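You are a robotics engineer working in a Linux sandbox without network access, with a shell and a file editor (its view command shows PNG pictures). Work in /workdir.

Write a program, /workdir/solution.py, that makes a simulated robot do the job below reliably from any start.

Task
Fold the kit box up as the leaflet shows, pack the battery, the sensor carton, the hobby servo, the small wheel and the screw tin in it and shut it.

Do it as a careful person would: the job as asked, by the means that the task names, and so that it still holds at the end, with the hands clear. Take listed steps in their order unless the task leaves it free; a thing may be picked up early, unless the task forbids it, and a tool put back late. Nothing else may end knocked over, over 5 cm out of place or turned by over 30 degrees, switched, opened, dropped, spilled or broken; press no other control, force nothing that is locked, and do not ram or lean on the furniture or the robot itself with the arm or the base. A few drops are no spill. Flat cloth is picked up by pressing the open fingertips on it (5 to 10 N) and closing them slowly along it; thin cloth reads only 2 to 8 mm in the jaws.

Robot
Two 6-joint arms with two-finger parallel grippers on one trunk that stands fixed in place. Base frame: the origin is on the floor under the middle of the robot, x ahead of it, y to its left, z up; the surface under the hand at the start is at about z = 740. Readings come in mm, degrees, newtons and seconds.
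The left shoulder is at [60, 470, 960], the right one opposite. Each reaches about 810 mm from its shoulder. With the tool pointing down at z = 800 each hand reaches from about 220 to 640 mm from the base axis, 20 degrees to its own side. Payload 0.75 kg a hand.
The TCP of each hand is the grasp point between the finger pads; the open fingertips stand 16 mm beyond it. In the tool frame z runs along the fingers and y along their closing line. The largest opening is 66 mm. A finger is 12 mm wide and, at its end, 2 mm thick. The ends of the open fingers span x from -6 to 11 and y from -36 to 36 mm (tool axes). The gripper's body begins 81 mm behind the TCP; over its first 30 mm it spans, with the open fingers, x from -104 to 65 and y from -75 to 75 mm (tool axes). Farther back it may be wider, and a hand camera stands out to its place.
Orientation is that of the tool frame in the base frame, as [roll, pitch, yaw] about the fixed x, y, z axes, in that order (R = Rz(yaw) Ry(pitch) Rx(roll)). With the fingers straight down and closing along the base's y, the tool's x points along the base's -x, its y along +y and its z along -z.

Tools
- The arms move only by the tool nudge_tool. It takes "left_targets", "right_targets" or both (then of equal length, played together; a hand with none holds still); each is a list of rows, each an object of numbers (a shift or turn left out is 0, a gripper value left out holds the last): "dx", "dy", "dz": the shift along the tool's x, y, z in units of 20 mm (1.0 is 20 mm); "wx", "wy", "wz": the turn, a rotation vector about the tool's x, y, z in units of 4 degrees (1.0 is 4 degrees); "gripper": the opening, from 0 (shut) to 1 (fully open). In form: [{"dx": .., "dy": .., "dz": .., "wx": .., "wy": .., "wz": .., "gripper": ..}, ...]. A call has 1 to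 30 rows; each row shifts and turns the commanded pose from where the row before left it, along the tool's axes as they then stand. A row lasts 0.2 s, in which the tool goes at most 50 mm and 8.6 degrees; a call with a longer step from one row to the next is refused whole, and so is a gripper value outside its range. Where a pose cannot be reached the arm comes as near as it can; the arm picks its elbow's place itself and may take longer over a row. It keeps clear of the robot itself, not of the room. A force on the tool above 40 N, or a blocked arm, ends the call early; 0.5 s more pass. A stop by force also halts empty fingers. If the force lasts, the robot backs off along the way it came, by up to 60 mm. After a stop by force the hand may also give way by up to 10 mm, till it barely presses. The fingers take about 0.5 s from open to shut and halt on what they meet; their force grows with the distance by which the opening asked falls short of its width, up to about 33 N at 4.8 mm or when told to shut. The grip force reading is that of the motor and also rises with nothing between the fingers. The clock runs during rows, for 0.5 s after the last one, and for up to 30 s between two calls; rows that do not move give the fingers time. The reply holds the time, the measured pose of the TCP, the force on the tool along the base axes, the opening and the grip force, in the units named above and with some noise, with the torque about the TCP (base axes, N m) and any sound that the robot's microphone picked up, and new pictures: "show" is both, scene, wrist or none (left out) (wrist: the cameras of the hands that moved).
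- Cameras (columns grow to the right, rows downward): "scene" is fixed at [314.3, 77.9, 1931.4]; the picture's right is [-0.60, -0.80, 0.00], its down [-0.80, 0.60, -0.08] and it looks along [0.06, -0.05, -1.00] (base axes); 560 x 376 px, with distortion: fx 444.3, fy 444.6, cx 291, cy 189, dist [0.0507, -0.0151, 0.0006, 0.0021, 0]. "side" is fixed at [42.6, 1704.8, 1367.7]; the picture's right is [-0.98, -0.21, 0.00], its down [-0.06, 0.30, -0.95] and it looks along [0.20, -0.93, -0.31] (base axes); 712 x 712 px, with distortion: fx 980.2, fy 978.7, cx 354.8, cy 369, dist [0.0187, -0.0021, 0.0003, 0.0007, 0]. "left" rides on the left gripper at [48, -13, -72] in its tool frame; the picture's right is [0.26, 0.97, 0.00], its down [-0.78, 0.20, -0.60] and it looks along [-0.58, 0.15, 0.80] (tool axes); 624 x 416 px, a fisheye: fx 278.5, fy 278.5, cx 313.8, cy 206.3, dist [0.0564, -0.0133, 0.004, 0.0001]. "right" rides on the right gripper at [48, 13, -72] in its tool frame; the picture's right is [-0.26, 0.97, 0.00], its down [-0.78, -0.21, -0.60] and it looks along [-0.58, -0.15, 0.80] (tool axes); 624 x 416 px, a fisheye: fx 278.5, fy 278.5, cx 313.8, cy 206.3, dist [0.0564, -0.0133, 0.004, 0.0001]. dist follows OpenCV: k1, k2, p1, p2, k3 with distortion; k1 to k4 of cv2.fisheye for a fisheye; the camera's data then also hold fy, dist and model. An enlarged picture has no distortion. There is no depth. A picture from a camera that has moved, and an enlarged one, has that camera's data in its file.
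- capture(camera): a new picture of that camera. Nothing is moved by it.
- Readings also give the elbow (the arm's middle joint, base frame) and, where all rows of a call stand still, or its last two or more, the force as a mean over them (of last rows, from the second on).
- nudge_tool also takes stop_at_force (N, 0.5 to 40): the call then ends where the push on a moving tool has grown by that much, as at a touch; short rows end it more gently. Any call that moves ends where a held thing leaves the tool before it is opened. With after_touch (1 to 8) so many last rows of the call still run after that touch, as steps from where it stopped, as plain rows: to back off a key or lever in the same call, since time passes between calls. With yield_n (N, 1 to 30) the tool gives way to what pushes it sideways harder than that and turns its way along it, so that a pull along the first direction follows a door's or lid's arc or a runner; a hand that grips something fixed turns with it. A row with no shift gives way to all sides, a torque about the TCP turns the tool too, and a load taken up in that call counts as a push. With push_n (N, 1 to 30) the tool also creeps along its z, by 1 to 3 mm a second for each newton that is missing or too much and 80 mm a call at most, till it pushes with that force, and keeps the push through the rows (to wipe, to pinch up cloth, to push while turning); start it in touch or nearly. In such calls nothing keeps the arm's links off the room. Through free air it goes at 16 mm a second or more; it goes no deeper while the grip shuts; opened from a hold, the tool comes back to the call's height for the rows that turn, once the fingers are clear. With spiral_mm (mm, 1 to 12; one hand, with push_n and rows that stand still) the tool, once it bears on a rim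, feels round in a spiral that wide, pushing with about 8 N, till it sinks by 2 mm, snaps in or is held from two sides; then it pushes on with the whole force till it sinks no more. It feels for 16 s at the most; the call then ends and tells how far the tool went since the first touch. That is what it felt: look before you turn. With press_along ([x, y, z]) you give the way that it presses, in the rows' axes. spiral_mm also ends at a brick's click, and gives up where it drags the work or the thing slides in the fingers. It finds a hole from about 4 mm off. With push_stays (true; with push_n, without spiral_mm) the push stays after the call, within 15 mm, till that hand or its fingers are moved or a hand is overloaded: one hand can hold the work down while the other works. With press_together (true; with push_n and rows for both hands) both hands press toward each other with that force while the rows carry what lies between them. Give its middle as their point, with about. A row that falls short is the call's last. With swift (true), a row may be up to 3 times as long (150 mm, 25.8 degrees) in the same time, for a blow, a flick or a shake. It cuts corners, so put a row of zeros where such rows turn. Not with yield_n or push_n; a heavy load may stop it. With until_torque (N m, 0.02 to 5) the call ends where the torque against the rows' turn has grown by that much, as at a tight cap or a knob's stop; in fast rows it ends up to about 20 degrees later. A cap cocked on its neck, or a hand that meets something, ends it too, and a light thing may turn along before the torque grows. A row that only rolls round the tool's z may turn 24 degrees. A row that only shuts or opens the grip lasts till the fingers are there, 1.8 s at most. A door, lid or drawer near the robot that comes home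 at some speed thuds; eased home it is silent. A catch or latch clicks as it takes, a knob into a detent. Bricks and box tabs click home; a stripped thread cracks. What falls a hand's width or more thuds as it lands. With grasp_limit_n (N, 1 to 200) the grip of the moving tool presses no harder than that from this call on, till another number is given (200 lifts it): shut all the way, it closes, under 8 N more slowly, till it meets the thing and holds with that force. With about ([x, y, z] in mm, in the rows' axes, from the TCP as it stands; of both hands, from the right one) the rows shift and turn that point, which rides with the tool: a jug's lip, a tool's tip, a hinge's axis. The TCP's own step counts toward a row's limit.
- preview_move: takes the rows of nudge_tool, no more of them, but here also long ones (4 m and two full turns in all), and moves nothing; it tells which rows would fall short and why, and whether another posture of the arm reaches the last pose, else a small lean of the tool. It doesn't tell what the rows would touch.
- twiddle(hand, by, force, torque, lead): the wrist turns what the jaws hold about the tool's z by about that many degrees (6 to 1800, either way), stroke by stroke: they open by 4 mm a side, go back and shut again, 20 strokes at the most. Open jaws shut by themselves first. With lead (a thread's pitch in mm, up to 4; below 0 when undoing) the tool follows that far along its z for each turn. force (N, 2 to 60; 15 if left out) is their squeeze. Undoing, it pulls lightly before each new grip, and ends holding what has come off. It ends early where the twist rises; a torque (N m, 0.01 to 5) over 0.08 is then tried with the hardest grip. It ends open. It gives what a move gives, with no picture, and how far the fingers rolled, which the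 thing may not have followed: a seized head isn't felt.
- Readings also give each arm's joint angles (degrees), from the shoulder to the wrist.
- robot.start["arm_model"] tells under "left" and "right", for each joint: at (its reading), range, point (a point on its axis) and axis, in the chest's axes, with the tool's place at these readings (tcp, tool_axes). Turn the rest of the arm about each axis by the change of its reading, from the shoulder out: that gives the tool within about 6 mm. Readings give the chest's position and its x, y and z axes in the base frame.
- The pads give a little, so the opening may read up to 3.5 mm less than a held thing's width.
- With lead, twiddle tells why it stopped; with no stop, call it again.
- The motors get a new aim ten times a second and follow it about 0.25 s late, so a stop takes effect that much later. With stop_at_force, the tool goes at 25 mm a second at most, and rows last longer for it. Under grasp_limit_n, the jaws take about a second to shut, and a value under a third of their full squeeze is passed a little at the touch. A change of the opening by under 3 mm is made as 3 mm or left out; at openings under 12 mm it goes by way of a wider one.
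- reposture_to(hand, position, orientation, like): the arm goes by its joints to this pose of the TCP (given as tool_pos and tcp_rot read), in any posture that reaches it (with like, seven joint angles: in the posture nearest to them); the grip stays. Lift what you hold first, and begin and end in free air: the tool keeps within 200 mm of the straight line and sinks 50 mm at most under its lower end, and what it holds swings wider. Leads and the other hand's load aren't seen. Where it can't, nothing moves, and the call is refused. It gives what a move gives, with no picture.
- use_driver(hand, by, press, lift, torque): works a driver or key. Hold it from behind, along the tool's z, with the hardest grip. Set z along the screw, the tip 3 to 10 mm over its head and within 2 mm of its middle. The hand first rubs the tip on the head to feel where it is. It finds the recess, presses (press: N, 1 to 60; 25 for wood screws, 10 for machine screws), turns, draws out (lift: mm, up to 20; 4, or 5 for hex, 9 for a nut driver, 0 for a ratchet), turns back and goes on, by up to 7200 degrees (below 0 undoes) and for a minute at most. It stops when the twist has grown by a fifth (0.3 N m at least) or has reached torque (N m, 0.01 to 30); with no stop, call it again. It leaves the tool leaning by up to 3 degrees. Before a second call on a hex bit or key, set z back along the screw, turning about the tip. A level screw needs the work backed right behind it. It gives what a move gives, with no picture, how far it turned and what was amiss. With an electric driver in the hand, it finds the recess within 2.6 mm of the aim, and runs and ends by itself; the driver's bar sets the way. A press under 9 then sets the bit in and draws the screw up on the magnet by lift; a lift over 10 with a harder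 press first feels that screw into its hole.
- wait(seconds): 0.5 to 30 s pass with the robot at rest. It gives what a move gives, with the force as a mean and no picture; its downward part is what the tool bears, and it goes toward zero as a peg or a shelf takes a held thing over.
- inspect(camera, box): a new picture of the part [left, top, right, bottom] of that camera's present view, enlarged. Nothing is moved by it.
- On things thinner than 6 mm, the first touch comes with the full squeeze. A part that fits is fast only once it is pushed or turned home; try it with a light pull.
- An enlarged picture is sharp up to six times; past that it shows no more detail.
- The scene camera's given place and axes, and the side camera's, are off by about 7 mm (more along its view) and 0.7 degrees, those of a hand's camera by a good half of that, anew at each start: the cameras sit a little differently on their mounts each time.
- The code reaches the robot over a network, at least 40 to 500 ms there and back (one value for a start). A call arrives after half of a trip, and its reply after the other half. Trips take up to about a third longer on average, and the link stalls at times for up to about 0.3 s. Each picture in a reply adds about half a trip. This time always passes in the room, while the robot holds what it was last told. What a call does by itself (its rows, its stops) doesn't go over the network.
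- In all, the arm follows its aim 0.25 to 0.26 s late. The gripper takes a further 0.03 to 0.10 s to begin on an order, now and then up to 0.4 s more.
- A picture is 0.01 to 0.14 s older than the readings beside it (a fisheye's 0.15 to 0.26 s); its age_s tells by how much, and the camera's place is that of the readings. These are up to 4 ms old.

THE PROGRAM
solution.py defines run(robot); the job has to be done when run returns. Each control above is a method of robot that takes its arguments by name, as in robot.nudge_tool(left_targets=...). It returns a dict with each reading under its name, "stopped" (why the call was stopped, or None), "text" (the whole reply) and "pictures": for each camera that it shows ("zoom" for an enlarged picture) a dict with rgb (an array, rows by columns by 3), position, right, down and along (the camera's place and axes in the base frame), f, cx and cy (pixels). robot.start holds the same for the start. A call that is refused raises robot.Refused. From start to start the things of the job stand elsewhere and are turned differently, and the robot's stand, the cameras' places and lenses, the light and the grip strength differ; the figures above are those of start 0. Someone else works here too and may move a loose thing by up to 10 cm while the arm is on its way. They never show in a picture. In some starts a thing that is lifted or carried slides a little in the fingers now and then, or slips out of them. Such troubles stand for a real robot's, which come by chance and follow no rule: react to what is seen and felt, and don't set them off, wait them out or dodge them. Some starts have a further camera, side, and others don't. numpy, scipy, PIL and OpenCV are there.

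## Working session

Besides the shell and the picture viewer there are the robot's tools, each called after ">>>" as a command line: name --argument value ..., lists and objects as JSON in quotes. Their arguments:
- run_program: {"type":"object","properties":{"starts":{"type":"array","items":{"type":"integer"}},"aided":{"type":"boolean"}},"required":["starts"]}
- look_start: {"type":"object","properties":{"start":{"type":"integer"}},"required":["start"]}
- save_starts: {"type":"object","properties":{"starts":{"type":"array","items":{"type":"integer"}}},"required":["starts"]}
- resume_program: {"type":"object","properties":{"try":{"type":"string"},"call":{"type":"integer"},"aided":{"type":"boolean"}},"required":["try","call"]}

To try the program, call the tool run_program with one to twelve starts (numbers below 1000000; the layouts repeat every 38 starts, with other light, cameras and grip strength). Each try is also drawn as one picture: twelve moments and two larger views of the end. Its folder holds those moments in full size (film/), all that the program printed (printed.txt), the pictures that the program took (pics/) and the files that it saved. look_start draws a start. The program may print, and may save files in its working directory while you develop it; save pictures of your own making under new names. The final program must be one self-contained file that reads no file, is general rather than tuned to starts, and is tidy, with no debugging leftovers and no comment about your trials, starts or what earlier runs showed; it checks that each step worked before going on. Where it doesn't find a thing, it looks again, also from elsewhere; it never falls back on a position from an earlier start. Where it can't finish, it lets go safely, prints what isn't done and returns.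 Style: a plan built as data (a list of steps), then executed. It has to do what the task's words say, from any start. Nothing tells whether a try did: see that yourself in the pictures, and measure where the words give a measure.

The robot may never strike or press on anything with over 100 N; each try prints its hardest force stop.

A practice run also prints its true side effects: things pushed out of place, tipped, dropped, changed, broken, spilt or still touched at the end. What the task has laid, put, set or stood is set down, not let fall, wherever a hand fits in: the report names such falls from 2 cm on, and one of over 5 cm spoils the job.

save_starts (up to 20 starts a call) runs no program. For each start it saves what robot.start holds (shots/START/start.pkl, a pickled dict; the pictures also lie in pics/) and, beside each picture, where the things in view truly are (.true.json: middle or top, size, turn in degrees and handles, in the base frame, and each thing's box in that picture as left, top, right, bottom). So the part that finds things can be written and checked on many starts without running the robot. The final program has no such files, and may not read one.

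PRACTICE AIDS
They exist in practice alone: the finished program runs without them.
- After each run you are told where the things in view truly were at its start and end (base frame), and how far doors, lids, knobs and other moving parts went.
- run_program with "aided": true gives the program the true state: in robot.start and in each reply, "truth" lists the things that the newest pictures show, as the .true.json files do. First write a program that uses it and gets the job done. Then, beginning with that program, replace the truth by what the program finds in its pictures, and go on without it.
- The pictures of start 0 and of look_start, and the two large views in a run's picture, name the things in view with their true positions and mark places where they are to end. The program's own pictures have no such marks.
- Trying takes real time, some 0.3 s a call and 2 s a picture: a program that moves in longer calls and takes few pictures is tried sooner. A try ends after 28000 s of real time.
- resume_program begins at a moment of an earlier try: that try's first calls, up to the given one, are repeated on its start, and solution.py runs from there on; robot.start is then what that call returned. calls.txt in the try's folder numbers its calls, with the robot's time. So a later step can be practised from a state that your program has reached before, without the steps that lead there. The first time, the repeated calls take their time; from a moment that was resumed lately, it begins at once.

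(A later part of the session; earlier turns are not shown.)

```bash
cd /workdir && cat src/h_job.py
```

```text
# ---------------------------------------------------------------- the job

NEAR, FAR = 1, -1
FRONT, BACK = -1, 1
GRIP_HEIGHT = 4.5                              # of the fingertips over what a thing stands on
WORK_ROOM = mirrored([(60, -228), (162, -140), (162, 200), (138, 315), (75, 382)])
TOP = ((-150, -700), (900, 750))               # corners of the region in which things are looked for


def distance_to(points, hull):
    """How far points lie outside the convex hull of other points, seen from above."""
    hull = cv2.convexHull(np.float32(hull)[:, :2].copy())
    return -np.array([cv2.pointPolygonTest(hull, (float(p[0]), float(p[1])), True) for p in points])


def footprint(box):
    return box.point(np.vstack(box.outlines()))


def between(box, at, n):
    """The box at n + 1 even steps from where it is to another place."""
    way = np.r_[at[:2] - box.at[:2], wrap(at[2] - box.at[2])]
    return [box.moved(box.at + t * way) for t in np.linspace(0, 1, n + 1)]


class Job:
    """The steps. Each begins by looking at how things stand, so that it can be done again after a mishap."""

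    def __init__(self, robot):
        self.hands = Hands(robot)
        self.items = {item.name: item for item in make_items()}
        self.box = Box(0, 0, 0)
        self.holds = {}                        # where a hand is pinning the box down
        self.scene = None                      # the scene camera's corrected place and axes
        self.table = None                      # which cells of TOP were seen to be bare table
        self.near = 1                          # the sign of the box's x on the robot's side
        self.front, self.rear = self.hands.arms
        self.work_x = 0.

    # -- moving and looking

    def move(self, arm, ways, height=None, **options):
        """Plays ways with one hand, braced by the other if that holds the box; with a height, travels there first."""
        ways = ways if isinstance(ways, list) else [ways]
        self.holds.pop(arm, None)
        if height is not None:
            ways = arm.route(ways[0], height) + ways[1:]
        options.setdefault('brace', next(iter(self.holds), None) if any(w.push[:2].any() for w in ways) else None)
        self.hands.move({arm: ways}, **options)

    def view(self, arm, way=None, height=110):
        """A picture from a hand's camera, taken at a way."""
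        if way is None:
            return View(self.hands.call('capture', camera=arm.name)['pictures'][arm.name]).ride_on(arm)
        self.move(arm, arm.eased(Way(way.p, way.R, OPENING, dwell=1)), height, show='wrist')
        return View(self.hands.reply['pictures'][arm.name]).ride_on(arm)

    def vantage(self, y, z=130, tilt=20, camera=None):
        """A way from which a hand at one end of the box looks along it."""
        return Way(self.box.point(0, y, z), lean(self.box, (0, np.sign(y)), tilt, camera or (0, np.sign(y))))

    def look(self, arm, way=None, creases=(), folds=None, height=110):
        """Finds the box and the angles of some creases anew; returns how well the best of the folds fits."""
        view = self.view(arm, way, height)
        eye, tried = (view.p, view.R), []
        for shift in ((0, 0), (22, 0), (-22, 0), (0, 22), (0, -22)):
            box, score = self.box.moved(self.box.at + (*shift, 0)), 0
            view.p, view.R = eye
            share = track(box, view, creases)
            if folds:
                score = scan(box, view, folds)
                share = track(box, view, creases, (6, 4, 2.5))
            tried.append((share, score, box))
            if share > .65:
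                break
        share, score, box = max(tried, key=lambda t: t[0])
        if share < .5:
            raise Failed('the box is not where it was')
        self.box.at, self.box.fold = box.at, box.fold
        return score

    def gauge(self, arm, name, angles, ways, others=()):
        """Measures a crease from the first of these ways that shows it well."""
        for way in ways:
            if self.look(arm, way, (name, *others), [{name: a} for a in angles], 80) >= 8:
                return self.box.fold[name]
        raise Failed('a panel cannot be made out')

    def overview(self):
        """Takes both hands aside for a picture from the scene camera."""
        self.holds.clear()
        for arm in self.hands.arms:
            self.hands.swing(arm, vec(150, arm.side * 230, 1030), aim(-Z, -Y * arm.side), arm.home)
        view = View(self.hands.call('capture', camera='scene')['pictures']['scene'])
        view.p, view.R = self.scene or (view.p, view.R)
        return view

    def hold(self, arm, at, R, force=22):
        """Pins the box down at a point with the shut fingertips."""
        if self.holds.get(arm) == at:
            return
        p = self.box.point(at)
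        R = arm.eased(Way(p + Z * 60, R)).R
        self.move(arm, [touching(p + Z * 60, R), touching(p + Z * 6, R, step=25), touching(p, R, force, step=1.5)], 100)
        if abs(arm.tip()[2] - arm.goal[0][2]) > 7:
            raise Failed('the %s hand did not land on the box' % arm.name)
        self.holds[arm] = at

    def hold_floor(self, arm, y, x=0):
        end = FRONT if arm is self.front else BACK
        self.hold(arm, (x, y, CARD), lean(self.box, (0, end), 20, (0, -end)))

    def let_go(self):
        """Opens what is gripped and lifts both hands clear."""
        self.holds.clear()
        for arm in self.hands.arms:
            for _ in range(2):
                p, R = arm.pose()
                grip = min(OPENING, arm.width + 14) if arm.width > 1.5 else 0
                try:
                    if p[2] < TABLE + 140:
                        self.move(arm, [Way(p + Z, R, grip, step=.5, dwell=2), Way(p + Z * 30, R, step=8),
                                        arm.eased(Way(vec(*p[:2], TABLE + 150), R))])
                    break
                except Failed:
                    continue

    def find_again(self):
        """Looks for the box all over the table."""
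        if self.scene is None:
            return
        view = self.overview()
        box = self.box.moved(self.box.at)
        if find_box(view, box, box.at[2] + np.arange(-40, 41, 2.)) > .4 and np.linalg.norm(box.at - self.box.at) > 14:
            self.box.at = box.at

    # -- finding things

    def survey(self):
        """Finds the blank, calibrates both arms against it, and finds the things."""
        self.hands.arms[0].forget(), self.hands.arms[1].forget()
        scene = self.overview()
        if find_box(scene, self.box, np.arange(0, 360, 2.)) < .45:
            raise Failed('the blank is not in sight')
        self.calibrate()
        fit_view(scene, self.box, (8, 5, 3, 2), (8, .8))
        self.scene = scene.p, scene.R
        self.near = 1 if cosd(self.box.at[2]) < 0 else -1
        self.front, self.rear = self.hands.arms[::self.near]
        self.work_x = np.clip(self.box.point(0, 83, 0)[0], 372, 410)
        self.search(list(self.items.values()), scene)

    def calibrate(self):
        hands, box, sights = self.hands, self.box, []
        middle = vec(385, np.clip(box.point(0, 83, 0)[1], -40, 40), TABLE)
        for arm in hands.arms:
            hands.swing(arm, vec(330, arm.side * 250, 960), aim(-Z, -X), arm.home)
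        for x, y, z, turn, ahead, aside in ((-10, 130, 190, -20, 0, 0), (30, 150, 110, -80, -10, 0),
                                            (-40, 190, 70, -80, 0, -15), (-60, 170, 90, -20, 15, -10),
                                            (20, 170, 70, 40, -15, 5), (-20, 150, 90, 80, 0, 5)):
            hands.move({arm: Way(middle + vec(x, arm.side * y, z),
                                 aim(vec(sind(ahead), arm.side * sind(aside), -1), rot(Z * arm.side * turn) @ -X),
                                 OPENING, dwell=1) for arm in hands.arms}, show='wrist')
            first = not sights
            for arm in hands.arms:
                view = View(hands.reply['pictures'][arm.name]).ride_on(arm)
                if first:
                    arm.mount = fit_mount([view])
                tried = []
                for shift in ((0, 0), (25, 0), (-25, 0), (0, 25), (0, -25))[:5 if first else 1]:
                    view.place()
                    view.p = view.p + (*shift, 0)
                    tried.append(fit_view(view, box, (30, 20, 12, 6, 3, 2), (15, 4)))
                sights.append(max(tried, key=lambda sight: sight.count))
            if first:
                calibrate(box, sights)
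        for arm in hands.arms:
            arm.mount = fit_mount([sight.view for sight in sights if sight.view.arm is arm])
        seen = [sight for sight in sights if sight.count >= 35]
        if len(seen) < len(sights) - 2 or calibrate(box, seen) > 1.3:
            raise Failed('the pictures of the blank do not agree')

    def search(self, items, scene):
        """Looks for things all over the table: with the scene camera, then with the hands' from several places."""
        def scour(view):
            for item in items:
                at, score = item.find(view, *TOP)
                if score > max(item.score, item.sure):
                    item.at, item.score = at, score
            bare = Plan(view, *TOP, 10., 0).maps['table'] > .6
            self.table = bare if self.table is None else self.table | bare

        for item in items:
            item.score = 0.
        scour(scene)
        for x, y, turn in ((300, 380, 0), (330, 300, 60), (400, 420, -50), (400, 200, 0)):
            ways = {arm: Way(vec(x, arm.side * y, 990), aim(-Z, rot(Z * arm.side * turn) @ -X), OPENING, dwell=1)
                    for arm in self.hands.arms}
            self.hands.move({arm: arm.route(way, 150) for arm, way in ways.items()}, show='wrist')
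            for arm in self.hands.arms:
                scour(View(self.hands.reply['pictures'][arm.name]).ride_on(arm))
            if all(item.score for item in items):
                return

    def nearest(self, p):
        return self.hands.left if p[1] > 0 else self.hands.right

    def spot(self, item):
        """Looks closely at where a thing was, and all over the table if it is not there. Returns the hand for it."""
        for _ in range(2):
            if item.at is not None:
                arm = self.nearest(item.at)
                out = vec(*(item.at - arm.points[1])[:2], 0)
                over = vec(*item.at[:2], TABLE) - unit(out) * max(0, np.linalg.norm(out) - 540)
                for height, turn in ((110, 0), (190, 80)):
                    view = self.view(arm, Way(over + Z * height, aim(-Z, rot(Z * turn) @ -out)))
                    at, score = item.find(view, item.at[:2] - 160, item.at[:2] + 160)
                    if score > max(.6, item.sure):
                        item.at = at
                        return arm
            self.search([item], self.overview())
        raise Failed('the %s is not in sight' % item.name)

    # -- handling things

    def free_place(self, item, arm, keep_out):
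        """The nearest bare place for a thing within easy reach, outside some outlines."""
        bare = cv2.erode(np.uint8(self.table), np.ones((2 * int((item.radius + 10) / 10) + 1,) * 2, np.uint8))
        places = np.argwhere(bare) * 10. + TOP[0]
        places = places[np.abs(np.linalg.norm(places - arm.points[1][:2], axis=1) - 380) < 170]
        places = places[(places[:, 0] > self.work_x - 150) & (places[:, 1] * arm.side > 0)]
        for other in self.items.values():
            if other is not item and other.at is not None:
                places = places[np.linalg.norm(places - other.at[:2], axis=1) > item.radius + other.radius + 22]
        for outline in keep_out:
            places = places[distance_to(places, outline) > item.radius + 20]
        if not len(places):
            raise Failed('there is no room for the ' + item.name)
        return vec(*places[np.linalg.norm(places - item.at[:2], axis=1).argmin()], TABLE)

    def rake(self, item, arm, to):
        """Draws a thing that is too far off for an upright hand nearer, with the fingertips on its top."""
        p, to = vec(*item.at[:2], TABLE + 20), to + Z * 20
        R = arm.eased(Way(p + unit(p - to) * 8, aim(-Z, arm.points[1] - p))).R
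        pull = unit(to - p) * 4 - Z * 9
        end = touching(to, R)
        self.move(arm, [arm.eased(touching(p - unit(p - to) * 30 + Z * 60, R)), touching(p + Z * 20, R, step=15),
                        touching(p + Z * 5, R, step=8), touching(p, R, 9, step=1.5, dwell=1),
                        Way(end.p, R, push=pull, step=10), Way(end.p + Z * 40, R, step=8)], 100)
        item.at[:2] = to[:2]

    def grip_axes(self, item, arm):
        """Tool axes for taking a thing: across it, or for a round one where the fingers have most room."""
        inward = unit(vec(*(arm.points[1] - item.at)[:2], 0))
        if item.period:
            along = rot(Z * item.at[2]) @ X
            return aim(-Z, along * np.sign(along @ inward + 1e-9))

        def room(R):
            tips = item.at[:2] + np.outer((1, -1), R[:2, 1]) * (item.width / 2 + 14)
            gaps = [np.linalg.norm(tips - other.at[:2], axis=1).min() - other.radius
                    for other in self.items.values() if other is not item and other.at is not None]
            return min(20, distance_to(tips, footprint(self.box)).min(), *gaps)
        return max((aim(-Z, rot(Z * turn) @ inward) for turn in (0, 30, -30, 60, -60, 90)), key=room)

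    def grasp(self, item):
        """Takes a thing; returns the hand and the thing's middle on its underside in tool axes."""
        arm = self.spot(item)
        if np.linalg.norm((item.at - arm.points[1])[:2]) > 592:
            self.rake(item, arm, self.free_place(item, arm, [footprint(self.box)]))
            arm = self.spot(item)
        for _ in range(3):
            was, R = item.at, self.grip_axes(item, arm)
            view = self.view(arm, Way(vec(*was[:2], TABLE + 65), R), 65)
            at, score = item.find(view, was[:2] - 150, was[:2] + 150)
            if score < max(.6, item.sure):
                raise Failed('the %s is no longer where it was' % item.name)
            item.at = at
            if np.linalg.norm((at - was)[:2]) < 12:
                break
        R = self.grip_axes(item, arm) if item.period else R
        middle = vec(*item.at[:2], TABLE)
        p = middle + rot(Z * item.at[2]) @ X * item.grasp + Z * GRIP_HEIGHT
        self.move(arm, [Way(p + Z * 30, R, min(OPENING, item.width + 22)), Way(p, R, step=8)], step=20)
        if arm.tip()[2] - p[2] > 6:
            raise Failed('a finger came down on the ' + item.name)
        self.move(arm, Way(p, R, 0, dwell=5), grasp_limit_n=25)
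        if abs(arm.width + 1.5 - item.width) > 5:
            raise Failed('the %s is not properly in the fingers' % item.name)
        return arm, R.T @ (middle - p)

    def carry(self, item, arm, offset, to, R, before_setting_down=None):
        """Carries a gripped thing low, rising only to pass over the box, and sets it down."""
        (p0, R0), p1 = arm.pose(), to - R @ offset
< truncated lines 297-321 >
...         self.move(arm, [Way(p + Z * 30, R), Way(p, R, step=5)], HIGH + 23)
            item.at[:2] = p[:2]

    # -- the steps

    def work_place(self, y):
        return vec(self.work_x, self.near * y, 90 + 90 * self.near)

    def clear(self, y):
        """Moves the things that lie where the blank and the fingers will pass."""
        sweep = between(self.box, self.work_place(y), 4)
        keep_out = [np.vstack([footprint(box) for box in sweep]), sweep[-1].point(np.c_[WORK_ROOM, np.zeros(len(WORK_ROOM))])]

        def in_the_way(item):
            return any(distance_to([item.at], outline)[0] < item.radius + 4 for outline in keep_out)

        for item in self.items.values():
            if item.at is not None and in_the_way(item):
                arm = self.spot(item)
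                if in_the_way(item):
                    arm, offset = self.grasp(item)
                    self.carry(item, arm, offset, self.free_place(item, arm, keep_out), arm.goal[1])

    def slide(self, y):
        """Drags the box with both hands until it lies square to the robot with its floor at this y."""
        box, goal = self.box, self.work_place(y)
        for _ in range(4):
            self.look(self.rear, self.vantage(250, 150, 10))
            shift, turn = np.linalg.norm((goal - box.at)[:2]), abs(wrap(goal[2] - box.at[2]))
            if shift < 12 and turn < 3:
                return
            self.hold_floor(self.front, -35)
            self.hold(self.rear, (0, 230, CARD), lean(box, (0, 1), 8, (0, 1)))
            sweep, paths = between(box, goal, 2 + int((shift + 4 * turn) / 9)), {}
            for arm in self.hands.arms:
                p, R = arm.goal
                P = [b.point(box.local(p)) for b in sweep]
                paths[arm] = [arm.eased(Way(a, b.R @ box.R.T @ R, push=7 * unit(d) - 22 * Z))
                              for a, b, d in zip(P, sweep, np.gradient(P, axis=0))]
                paths[arm].append(Way(P[-1], paths[arm][-1].R, push=-22 * Z, dwell=1))
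            box.at = goal.copy()
            self.hands.move(paths)
        raise Failed('the box does not follow the hands')

    def pinch(self, arm, cut, width, rest, turn):
        land, swing = pinch_ways(cut, width, rest, turn)
        self.move(arm, land, 60, step=15)
        error = CARD - cut.finger(arm, -1)[1]
        if abs(error) > 7:
            raise Failed('the finger did not land beside the crease')
        arm.nudge = arm.nudge + Z * error
        self.move(arm, swing, step=15, grasp_limit_n=14)

    def fold_panel(self, arm, pin, name, cut, size, most, press, least, ears=()):
        """Starts a panel's crease by pinching, then bends it to most, until it stays at least at an angle."""
        box = self.box
        for _ in range(8):
            ways = [cut().way(u, 105, 0, 0) for u in ((8, -55) if box.fold[name] < 50 else (-55, 8))]
            for way in ways:
                way.p = way.p + cut().camera * 20
            angle = self.gauge(arm, name, np.arange(0, 125, 4.), ways, ears if box.fold[name] > 50 else ())
            if angle >= least:
                return
            self.hold_floor(self.front if arm is self.rear else self.rear, *pin)
            if angle < 16:
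                self.pinch(arm, cut(), size[0], max(0, angle), 32)
                box.fold[name] += 9
                continue
            bend, back = bend_ways(cut(), *size, angle, most - 3 * bool(press), press)
            self.move(arm, bend, 70)
            for _ in range(4):
                short = most - cut().bent(arm)
                if short < 1.5:
                    break
                last = bend[-1]
                last.p, last.step, last.dwell = last.p + cut().v(*polar(min(short, 8) * .66, most + 90)), 2, 3
                self.move(arm, last)
            self.hands.call('wait', seconds=6)
            self.move(arm, back)
            box.fold.update({name: KEEPS * most, **{ear: -40 for ear in ears}})
        raise Failed('the crease does not keep its fold')

    def fold_side(self, which):
        s = which * self.near
        self.fold_panel(self.front, (52, -32 * s), ('side', s),
                        lambda: Cut(self.box, (s * SIDE, -50), (s, 0), (0, -1), 12 if which == NEAR else 15),
                        (51.7, 186), 153, 8, 84, (('front ear', s), ('back ear', s)))

    def fold_wing(self, which):
        s = which * self.near
        self.fold_panel(self.rear, (168, -44 * s), ('wing', s),
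                        lambda: Cut(self.box, (s * WING, 278), (s, 0), (0, 1), 12 if which == NEAR else 4),
                        (44.4, 169), 160, 2, 94)

    def fold_flap(self):
        self.fold_panel(self.rear, (162, 0), 'flap', lambda: Cut(self.box, (0, LID_END), (0, 1), (self.near, 0)),
                        (43.4, 163), 112, 0, 52)

    def fold_ear(self, end, which):
        box, s = self.box, which * self.near
        name = ('front ear' if end == FRONT else 'back ear', s)
        arm, holder, pin = (self.front, self.rear, 60) if end == FRONT else (self.rear, self.front, -35)
        for _ in range(3):
            ways = [self.vantage(end * 150), self.vantage(end * 190, 150)]
            angle = self.gauge(arm, name, np.arange(-72, 116, 5.), ways, [('side', s)] if end == FRONT else ())
            if angle > 80:
                return
            self.hold_floor(holder, pin)
            bend, back = ear_ways(box, s, end, angle)
            self.move(arm, bend, 80, step=20)
            self.hands.call('wait', seconds=5)
            self.move(arm, back, step=20)
            box.fold[name] = 87
        raise Failed('the ear does not stay in')

    def square_sides(self):
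        """Sets both sides upright, so that the inner wall will pass between them."""
        sides = ('side', 1), ('side', -1)
        for _ in range(3):
            self.look(self.front, self.vantage(-150), (*sides, ('front ear', 1), ('front ear', -1)))
            leaning = [s for _, s in sides if self.box.fold['side', s] < 87]
            if not leaning:
                return
            self.hold_floor(self.rear, 60)
            for s in leaning:
                self.move(self.front, square_ways(Cut(self.box, (s * SIDE, -55), (s, 0), (0, -1), 15)), 75, step=20)
                self.box.fold['side', s] = 90

    def front_cut(self, y=END):
        return Cut(self.box, (0, -y), (0, -1), (self.near, 0))

    def gauge_front(self):
        """Measures the front wall's angle and the sum of the two creases above it."""
        fold = self.box.fold
        if fold['front'] < 20:
            self.gauge(self.front, 'inner', np.arange(0, 50, 4.), [self.front_cut().way(70, 110, 0, 0)], ['front'])
        else:
            folds = [{'front': a, 'top': .2 * b + b * b / 800, 'inner': .8 * b - b * b / 800}
                     for a in range(20, 92, 5) for b in range(10, 181, 10)]
            self.look(self.front, self.front_cut().way(60, 130, 0, 0), ('front', 'inner'), folds, 130)
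        return fold['front'], fold['top'] + fold['inner']

    def raise_front(self):
        for _ in range(6):
            front, over = self.gauge_front()
            if front > 30:
                return
            self.hold_floor(self.rear, 74)
            if over < 9:
                self.pinch(self.front, self.front_cut(ROLL), 50.1, max(0, over), 40)
                self.box.fold['inner'] = 14
            else:
                self.move(self.front, raise_ways(self.front_cut(), 50 * sind(over) + 109 * sind(front)), 60, step=20)
                self.box.fold.update(front=46, top=4, inner=15)
        raise Failed('the front wall does not stay up')

    def lock_front(self):
        """Rolls the inner wall over the ears and presses the double wall until its tabs click into the floor."""
        box, arm, clicks = self.box, self.front, self.hands.clicks
        for _ in range(3):
            front, over = self.gauge_front()
            self.hold_floor(self.rear, 74)
            if front < 80 or over < 160:
                cut = self.front_cut()
                self.move(arm, roll_ways(cut, front, over), 130, step=15, grasp_limit_n=200)
                self.move(arm, shear_ways(cut, *cut.finger(arm, -1)))
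                p, R = arm.pose()
                self.move(arm, [Way(p, R, 40, dwell=2), Way(p + Z * 60, R)], step=15)
                box.fold.update(front=90, top=75, inner=105)
                front, over = self.gauge_front()
            for x in (0, 45, -45) if front >= 80 and over >= 160 else ():
                p, R = box.point(x, -89.5, HIGH + 1), lean(box, (0, 0), 0, (self.near, 0))
                self.move(arm, [Way(p + Z * 30, R, 0), Way(p + Z * 6, R, step=8, dwell=1), Way(p, R, push=-12 * Z, step=1.5),
                                Way(p, R, push=-24 * Z, dwell=5), Way(p + Z * 3, R, step=1), Way(p + Z * 30, R)], 80)
                if self.hands.clicks >= clicks + 2:
                    box.fold.update({'front': 90, 'top': 84, 'inner': 96, ('side', 1): 89, ('side', -1): 89,
                                     ('front ear', 1): 90, ('front ear', -1): 90})
                    self.look(arm, self.vantage(-150))
                    return
        raise Failed('the tabs did not click')

    def slot(self, item, arm):
        """Where a thing goes in the box, and the tool axes for setting it there."""
        away, left, across = item.slot
        camera = (0, -self.near * arm.side) if across else (self.near, 0)
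        return self.box.point(-self.near * away, 4.5 - self.near * left, CARD), lean(self.box, (0, 0), 0, camera)

    def pack(self, name):
        """One hand puts a thing in its place while the other watches the box."""
        item = self.items[name]
        if item.at is None:
            self.spot(item)
        for arm in self.hands.arms:
            if arm is not self.nearest(item.at) or arm in self.holds:
                self.look(arm, self.vantage(300 if arm is self.rear else -260, 150, 10))
        arm, offset = self.grasp(item)

        def slot_now():
            self.look(self.rear if arm is self.front else self.front)
            return self.slot(item, arm)

        self.carry(item, arm, offset, *self.slot(item, arm), slot_now)

    def gauge_lid(self):
        """Measures the back wall's and the lid's angles."""
        fold = self.box.fold
        if fold['back'] < 25:
            folds = [{'back': a * 2 / 3, 'lid': a / 3} for a in np.arange(0, 40, 1.5)]
            self.look(self.rear, self.vantage(340, 150, 10), ['back'], folds)
        else:
            folds = [{'back': a, 'lid': b} for a in range(10, 91, 5) for b in range(0, 91, 3)]
            self.look(self.front, self.vantage(-200, 200), ['back', 'lid'], folds, 220)
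        return fold['back'], fold['lid']

    def shut(self):
        """Brings the back wall and the lid over, tucks the flap in behind the front wall and presses the lid home."""
        box, front, rear = self.box, self.front, self.rear

        def hold_wall():
            self.hold(front, (0, -90, HIGH), lean(box, (0, -1), 35, (0, 1)), 24)

        self.look(front, self.vantage(-120, 140, 25, (0, 1)))
        rest = self.gauge_lid()
        for _ in range(2):
            if sum(rest) < 4:
                hold_wall()
                grasp, lift, back = loosen_ways(box, self.near)
                self.move(rear, grasp, 80, grasp_limit_n=10)
                self.move(rear, lift)
                self.hands.call('wait', seconds=6)
                self.move(rear, back)
                box.fold.update(back=4, lid=2)
                rest = self.gauge_lid()
        hold_wall()
        over, down = lid_ways(box, self.near, rest)
        box.fold.update(back=55, lid=35)
        self.move(rear, over, 110, step=20)

        tuck, (p, R) = tuck_ways(box, self.near, box.fold['flap']), front.pose()
        self.move(front, [Way(p + Z, R, step=.5), Way(p + box.R @ vec(0, -14, 6), R, step=6),
                          Way(box.point(0, -135, 85), R), Way(box.point(0, -150, 95), tuck[0].R)], step=20)
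        self.move(rear, down)
        self.move(front, tuck, step=15)
        (p, R), (q, S) = front.pose(), rear.pose()
        self.hands.move({rear: Way(q + box.R @ vec(0, -3, -11), S, push=box.R @ vec(0, -5, -8), step=2, dwell=2),
                         front: [Way(p, R, push=front.push, dwell=3), Way(p + box.R @ vec(0, -16, 3), R, step=3)]})

        p, R = box.point(0, -58, HIGH + 1), lean(box, (0, -1), 15, (self.near, 0))
        self.move(front, [Way(box.point(0, -100, 100), R), Way(p + Z * 44, R), Way(p + Z * 24, R, step=10),
                          Way(p, R, push=-3 * Z, step=4), Way(p, R, push=-16 * Z, dwell=4)], step=15)
        if front.tip()[2] - p[2] > 10:
            raise Failed('the flap is not behind the front wall')
        self.hands.call('wait', seconds=8)
        q, S = rear.pose()
        self.move(rear, [Way(q + box.R @ vec(0, 4, 4), S, step=2), Way(q + box.R @ vec(0, 30, 80), S, step=15),
                         self.vantage(250, 150)])
        box.fold.update(back=90, lid=89, flap=90)
        if self.gauge_lid()[1] < 84:
            raise Failed('the lid does not stay down')


PLAN = [('find the blank and the things', Job.survey),
        ('make room around the blank', Job.clear, 50),
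        ('slide the blank between the hands', Job.slide, 50),
        ('fold up the near side', Job.fold_side, NEAR),
        ('fold up the far side', Job.fold_side, FAR),
        ('fold in the far front ear', Job.fold_ear, FRONT, FAR),
        ('fold in the near front ear', Job.fold_ear, FRONT, NEAR),
        ('set the sides upright', Job.square_sides),
        ('fold up the front wall', Job.raise_front),
        ('fold down the inner wall', Job.lock_front),
        ('fold in the far back ear', Job.fold_ear, BACK, FAR),
        ('fold in the near back ear', Job.fold_ear, BACK, NEAR),
        ('slide the lid between the hands', Job.slide, 140),
        ('fold up the near wing', Job.fold_wing, NEAR),
        ('fold up the far wing', Job.fold_wing, FAR),
        ('fold up the flap', Job.fold_flap),
        ('slide the box between the hands', Job.slide, 10),
        *[('pack the ' + item.name, Job.pack, item.name) for item in make_items()],
        ('shut the lid', Job.shut)]
TRIES = 4


def attempt(job, label, step, *arguments):
    """Does one step; after a mishap, lets go, finds the box again and tries anew."""
    for tried in range(TRIES):
        try:
            if tried:
                job.find_again()
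            step(job, *arguments)
            return True
        except (Failed, job.hands.robot.Refused) as trouble:
            print('Trouble trying to %s: %s' % (label, trouble))
            job.let_go()
    return False


def run(robot):
    job = Job(robot)
    for done, step in enumerate(PLAN):
        if not attempt(job, *step):
            print('Not done: ' + '; '.join(label for label, *_ in PLAN[done:]))
            return
    job.let_go()
    print('The box is folded, packed and shut.')
```

```bash
cd /workdir && cat src/g_paths.py
```

```text
# ---------------------------------------------------------------- paths that fold card
# A crease keeps about 0.6 of the angle at which it was held, so each is bent well past its goal.

LID = LID_END - END - WALL
HIGH = 55.0                                    # height of the folded walls
KEEPS = .6


def polar(r, angle):
    return r * vec(cosd(angle), sind(angle))


def lean(box, toward, angle, camera):
    """Tool axes of a hand that leans toward one side of the box with its camera on another."""
    return box.R @ aim(-Z * cosd(angle) - vec(*toward, 0) * sind(angle), vec(*camera, 0))


def finger_reach(R, sign, toward, height=None):
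    """How far a finger stands out from its tip's inner edge in a direction: at the tip, or at a height over it."""
    edges = np.array([(x, sign * y, 0) for x in (4.9, -4.9) for y in (0, 2.5)]) @ R.T
    if height is not None:
        slopes = np.array([(x, sign * y, -1) for x in (.21, -.35) for y in (.09, .42)]) @ R.T
        edges = edges + slopes * ((height - edges[:, 2]) / slopes[:, 2])[:, None]
    return (edges @ toward).max()


def touching(p, R, force=0, **options):
    """The way at which the lowest corner of the shut fingertips lies on a level face at p."""
    return Way(p + R[:, 0] * 4.85 * np.clip(R[2, 0] / .2, -1, 1), R, 0, -Z * force, **options)


def moment(length, angle, rest=0):
    """What a crease of this length takes to bend, N mm."""
    return length * max(1.05, .67 + .0065 * angle) * np.clip((angle - rest) / (10 + .7 * rest), 0, 1)


class Cut:
    """The upright plane across a crease that lies on the table; u points outward, the fingers close along it."""

    def __init__(self, box, at, out, camera, pitch=0):
        self.origin, self.u, self.camera = box.point(*at, 0), box.R @ vec(*out, 0), box.R @ vec(*camera, 0)
        self.upright = aim(-Z * cosd(pitch) - self.camera * sind(pitch), self.camera)
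        self.corner = 4.85 * np.tan(np.radians(pitch))

    def v(self, u, z):
        return self.u * u + Z * z

    def R(self, tilt):
        return rot(np.cross(Z, self.u) * tilt) @ self.upright

    def way(self, u, z, tilt, half, push=(0, 0), **options):
        """The hand leans outward by tilt; the point (u, z) lies outward of the fingertips' middle by half."""
        R = self.R(tilt)
        p = self.origin + self.v(u - half * cosd(tilt), z + half * sind(tilt)) - R[:, 2] * self.corner
        return Way(p, R, push=self.v(*push), **options)

    def finger(self, arm, side):
        """Where the outer (1) or the inner (-1) fingertip is, as (u, z)."""
        p, R = arm.pose()
        p = p + R[:, 1] * np.sign(R[:, 1] @ self.u) * side * arm.width / 2 + R[:, 2] * self.corner - self.origin
        return vec(p @ self.u, p[2])

    def bent(self, arm):
        """The angle of a panel that lies against the outer finger."""
        u, z = self.finger(arm, 1) + (1.5, -CARD / 2)
        return np.degrees(np.arctan2(z, u) + np.arcsin(CARD / 2 / np.hypot(u, z)))


def pinch_ways(cut, width, rest, turn):
    """One fingertip pins the card inside the crease, the other grips the panel's cut edge and swings it up."""
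    inside, rise, wide = 8.5, width * sind(rest), min(OPENING, width + 15)

    def at(z, tilt, opening, force=0, **options):
        return cut.way(-inside, z + 2.5 * sind(max(tilt, 0)), -tilt, -opening / 2, (0, -force), **options)

    def span(tilt):
        return inside * cosd(tilt) + np.sqrt(width ** 2 - (rise + inside * sind(tilt)) ** 2)

    land = [at(12 + rise, -2, wide, grip=wide), at(5, -2, wide, step=4), at(CARD, -2, wide, 24, step=1)]
    swing = [at(CARD, -2, span(0), 26, grip=span(0) - 11, step=3, dwell=5), at(CARD, 3, span(3), 24, step=4),
             at(CARD, turn, span(turn), 22, step=9, dwell=6),
             at(CARD + 2, turn * .8, wide, grip=wide, step=5), at(10, turn / 2, wide, step=8), at(45, 0, wide)]
    return land, swing


def bend_ways(cut, width, length, rest, most, press):
    """The outer finger pushes a raised panel over by its edge, then by its face; and the way back."""
    def way(q, push=(0, 0), **options):
        return cut.way(*q, 4, OPENING / 2, push, **options)

    def at(angle, depth, share=1., down=0., extra=0., **options):
        under, M = vec(0, CARD / 2) + polar(CARD / 2, angle - 90), moment(length, angle, rest)
        if angle <= 90:
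            inward = max(M / width, np.interp(angle, (35, 60), (6, 0)))
            q = under + polar(width, angle) - (0, depth)
            push = vec(-inward, max(0, M / width - inward * sind(angle)) * cosd(angle) - down)
        else:
            q = under + polar(width - depth, angle)
            push = (polar(1, angle + 90) - polar(min(.5, (angle - 90) / 100), angle)) * M / (width - depth)
        return way(q, push * share + polar(extra, angle + 90), **options)

    depth = min(14, width * sind(rest) - 1)
    u, z = polar(width, min(rest, 90)) - (0, depth)
    bend = [way((u + 7, z + depth + 15), grip=OPENING), way((u + 7, z + 3), step=10), way((u + 6, z), step=3),
            at(rest, depth, step=2.5, dwell=1)]
    for angle in np.linspace(rest, most, int((most - rest) / 7) + 2)[1:]:
        bend.append(at(angle, np.interp(angle, (55, 90), (depth, 14)),
                       down=np.interp(angle, (45, 65), (0, 4 * (depth < 13))), step=8))
    if press:
        bend.append(at(most + 1, 14, extra=press, step=.25))
    end = KEEPS * most
    back = [at(angle, 14, .8 * (angle - end) / (most - end), step=12) for angle in np.linspace(most, end, 7)[1:]]
    u = max(0, width * cosd(end)) + 10
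    return bend, back + [way((u, width - 14), step=10), way((u, width + 25))]


def square_ways(cut):
    """The outer finger nudges a wall that leans outward upright."""
    def at(u, z, force=0, **options):
        return cut.way(u, z, 4, OPENING / 2, (-force, 0), **options)
    return [at(18, 72, grip=OPENING), at(18, 38, step=12), at(-2, 38, 3, step=4, dwell=4), at(10, 38, step=4), at(12, 75)]


def ear_ways(box, side, end, rest, most=148, r=44., height=14.):
    """One finger sweeps a side wall's ear inward, low down; and the way back."""
    R = Cut(box, (0, 0), (side, 0), (0, end), 20).R(6)
    sign = np.sign(R[:, 1] @ box.R[:, 0] * side)

    def finger(p, opening, **options):
        return Way(p - R[:, 1] * sign * opening / 2, R, opening, **options)

    def at(angle, opening, share, off=0., **options):
        ahead = box.R @ vec(-side * cosd(angle), -end * sind(angle), 0)
        reach = max(finger_reach(R, sign, ahead), finger_reach(R, sign, ahead, 50 - height))
        p = box.point(side * (SIDE - r * sind(angle)), end * (EAR + r * cosd(angle)), height)
        push = ahead * share * moment(47, angle + 45) / r
        return finger(p - ahead * (reach + CARD / 2 + off), opening, push=push, **options)

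    outside = box.point(side * (SIDE + 54), end * (EAR + np.interp(rest, (-62, -45), (2, 30))), height)
    bend = [finger(outside + Z * 65, OPENING), finger(outside, OPENING),
            finger(box.point(side * (SIDE + 25), end * (EAR + 34), height), OPENING, step=10)]
    bend += [at(a, np.interp(a, (10, 70), (OPENING, 30)), 1, step=9) for a in np.linspace(0, most, 14)]
    last = KEEPS * most - 5
    back = [at(a, 30, .9 * (a - last) / (most - last), step=14) for a in np.linspace(most, last, 5)[1:]]
    clear = at(last, 30, 0, 8)
    return bend, back + [clear, Way(clear.p + Z * 60, R)]


def inner_point(front, over, r, off=0.):
    """A point on the inner wall's outer face, r from its crease; over: the sum of the two upper creases."""
    return (vec(0, CARD / 2) + polar(WALL, front) + polar(6.7, front + over / 2) + polar(r, front + over)
            + polar(CARD / 2 + off, front + over - 90))


def raise_ways(cut, rise):
    """The outer finger pushes front wall and inner wall up together by the raised far edge."""
    def at(u, z, push=(0, 0), tilt=4, **options):
        return cut.way(u, z, tilt, OPENING / 2, push, **options)

    length, depth = 109., min(12, rise - .5)
    ways = [at(length + 8, rise + 35, grip=OPENING), at(length + 8, rise - depth + 3, step=10),
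            at(length + 7, rise - depth, step=3), at(length, rise - depth, (-6, 0), step=2.5, dwell=2)]
    for angle in np.linspace(np.degrees(rise / length), 60, 8)[1:]:
        inward = np.interp(angle, (20, 50), (6, 3))
        push = -inward, (2 - inward * sind(angle)) / cosd(angle) - 2 * (angle > 35)
        q = polar(length, angle) - (0, np.interp(angle, (35, 60), (depth, 12)))
        ways.append(at(*q, push, step=5 if angle < 15 else 8))
    for front, over, tilt in ((70, 10, 6), (85, 15, 10), (88, 25, 14), (88, 40, 18)):
        past = front + over > 90
        r = 50 - 14 * past
        q = inner_point(front, over, r) - (0, 14 * (not past))
        ways.append(at(*q, polar(230 / (r + 6 + WALL * cosd(over)), front + over + 90), tilt, step=10))
    ways[-1].dwell = 8
    return ways + [at(10, 85, tilt=10, step=14), at(50, 85, step=14), at(80, 80, step=14), at(80, 130)]


def roll_ways(cut, front, over, r=36.):
    """The inner finger rolls the inner wall over the ears while the outer one backs the front wall."""
    def at(front, over, tilt, force, opening=None, off=0., **options):
        angle = front + over
        q = inner_point(front, over, r, off) if angle > 90 else inner_point(front, over, 50.1, off) - (0, 50.1 - r)
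        q = q + (2.3, -1) if angle < 155 else q
        opening = opening or (2 - q[0]) / cosd(tilt)
        return cut.way(*q, tilt, -opening / 2, polar(force, angle + 90), grip=opening, **options)

    first = at(front, over, 24, 0, OPENING, 9)
    ways = [Way(first.p + Z * 40, first.R, OPENING), first, at(front, over, 24, 1, OPENING, step=4)]
    for a, b, tilt, force, opening, step in (
            (68, over + 8, 24, 2.5, OPENING, 10), (82, 35, 24, 3.5, OPENING, 10), (88, 55, 24, 6, OPENING, 8),
            (88, 75, 24, 8, OPENING, 7), (88, 92, 24, 10, 60, 7), (89, 110, 22, 10, None, 5),
            (90, 135, 16, 8, None, 5), (90, 155, 8, 4, None, 5), (90, 170, 0, 0, None, 4)):
        if a >= front and b > over:
            ways.append(at(a, b, tilt, force, opening, step=step, dwell=2 * (b in (55, 92, 135, 170))))
    shut = at(90, 180, 0, 0, step=4, dwell=5)
    shut.grip = 0
    return ways + [shut]


def shear_ways(cut, u, z):
    """The fingers, shut on the double wall, lean inward and so draw the inner wall down."""
    return [cut.way(u, z - 2, -tilt, -(8 + 32 * sind(tilt - 5)) / 2, (0, -10), grip=0, step=4, dwell=5)
            for tilt in (6, 12, 18)]


def lid_point(back, lid, r, off=0.):
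    """A point (y, z) on the lid's middle plane, r from its crease and off toward its inner side."""
    return vec(END, CARD / 2) + polar(WALL, back) + polar(r, back + lid) + polar(off, back + lid + 90)


def loosen_ways(box, near, most=56):
    """The lid is lifted by its flap and put back, after which its edge stands clear of the table."""
    cut = Cut(box, (0, 0), (0, 1), (near, 0))

    def at(angle, **options):
        q = lid_point(angle / 2, angle / 2, LID) + polar(22, 90 + angle / 4)
        return cut.way(*q, -angle / 4, 0, **options)

    grasp = [Way(at(0).p + Z * 60, at(0).R, 54), at(0, step=10), at(0, grip=0, dwell=6)]
    lift = [at(angle, step=14) for angle in np.linspace(0, most, 6)[1:]]
    free = at(most * KEEPS, grip=60, dwell=2)
    return grasp, lift, [at(most * KEEPS, step=14), free, Way(free.p + box.R @ vec(0, 10, 70), at(0).R, step=14)]


def lid_ways(box, near, rest):
    """One finger pushes the lid up by its edge, then over by its face, while the other backs the back wall."""
    R = Cut(box, (0, 0), (0, 1), (near, 0)).R(30)
    rear = np.sign(R[:, 1] @ box.R[:, 1])

    def at(back, lid, r, opening, push=(0, 0), off=0., **options):
        ahead = box.R @ vec(0, *polar(1, max(back + lid, 85) + 90))
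        if back + lid > 85:
            p = box.point(0, *lid_point(back, lid, r, -CARD / 2)) - ahead * (finger_reach(R, -rear, ahead) + off)
        else:
            p = box.point(0, *lid_point(back, lid, LID + 1, -CARD / 2)) - Z * (LID - r)
            p = p - ahead * (finger_reach(R, -rear, ahead, LID - r) + off)
        if lid > 60:
            opening = min(opening, (END + 2.5 - box.local(p)[1]) / cosd(30))
        return Way(p + R[:, 1] * rear * opening / 2, R, opening, box.R @ vec(0, *push), **options)

    start = sum(rest)
    if start < 60:
        r = LID - min(25, lid_point(*rest, LID)[1] - 9)
        first = at(*rest, r, 0, off=32)
        over = [Way(first.p + Z * 90, R, 0), first, at(*rest, r, 0, off=16, step=6),
                at(*rest, r, 0, (-3, 0), off=5, step=3, dwell=2)]
        for angle in np.linspace(start, 90, 13)[1:]:
            push = np.interp(angle, (30, 60), (-3, -1.5)), np.interp(angle, (10, 30), (.7, 0))
            over.append(at(angle * .8, angle * .2, np.interp(angle, (60, 90), (r, 130)),
                           np.interp(angle, (40, 80), (0, OPENING)), push, max(0, 6 - angle / 4),
                           step=8 if angle < 20 else 16))
    else:
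        first = at(*rest, 120, OPENING, off=30)
        over = [Way(first.p + box.R @ vec(0, 30, 50), R, OPENING), first, at(*rest, 110, OPENING, (-1, 0), step=8)]
    over += [at(82, 20, 90, OPENING, (-2, 0), step=14), at(88, 24, 52, OPENING, (-3, -1), step=12),
             at(90, 32, 52, OPENING, (-4.5, -1), step=5, dwell=3)]
    down = [at(90, lid, r, OPENING, polar(3.8, 180 + lid) - (1, 0), step=4) for lid, r in ((45, 54), (58, 56), (71, 57))]
    return over + down[:2], down[2]


def tuck_ways(box, near, flap, lid=71, r=26.):
    """The shut fingers bend the flap in under the half-shut lid and lead it behind the front wall."""
    R = Cut(box, (0, 0), (0, -1), (near, 0)).R(27)
    inner = np.sign(R[:, 1] @ box.R[:, 1])

    def at(lid, flap, force=0., down=0., off=0., **options):
        angle = 90 + lid + flap
        ahead = box.R @ vec(0, *polar(1, angle + 90))
        p = box.point(0, *(lid_point(90, lid, LID) + polar(r, angle) + polar(CARD / 2 + off, angle - 90)))
        return Way(p - ahead * finger_reach(R, inner, ahead), R, 0, box.R @ vec(0, force, -down), **options)

    last = 183 - lid
    ways = [at(lid, flap, off=30), at(lid, flap, step=6)]
    ways += [at(lid, a, np.interp(a, (flap, last), (2, 12)), step=4) for a in np.linspace(flap, last, 5)[1:]]
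    ways[-1].dwell = 4
    return ways + [at(a, 183 - a, 12, 1, step=5) for a in (76, 80.5)]
```

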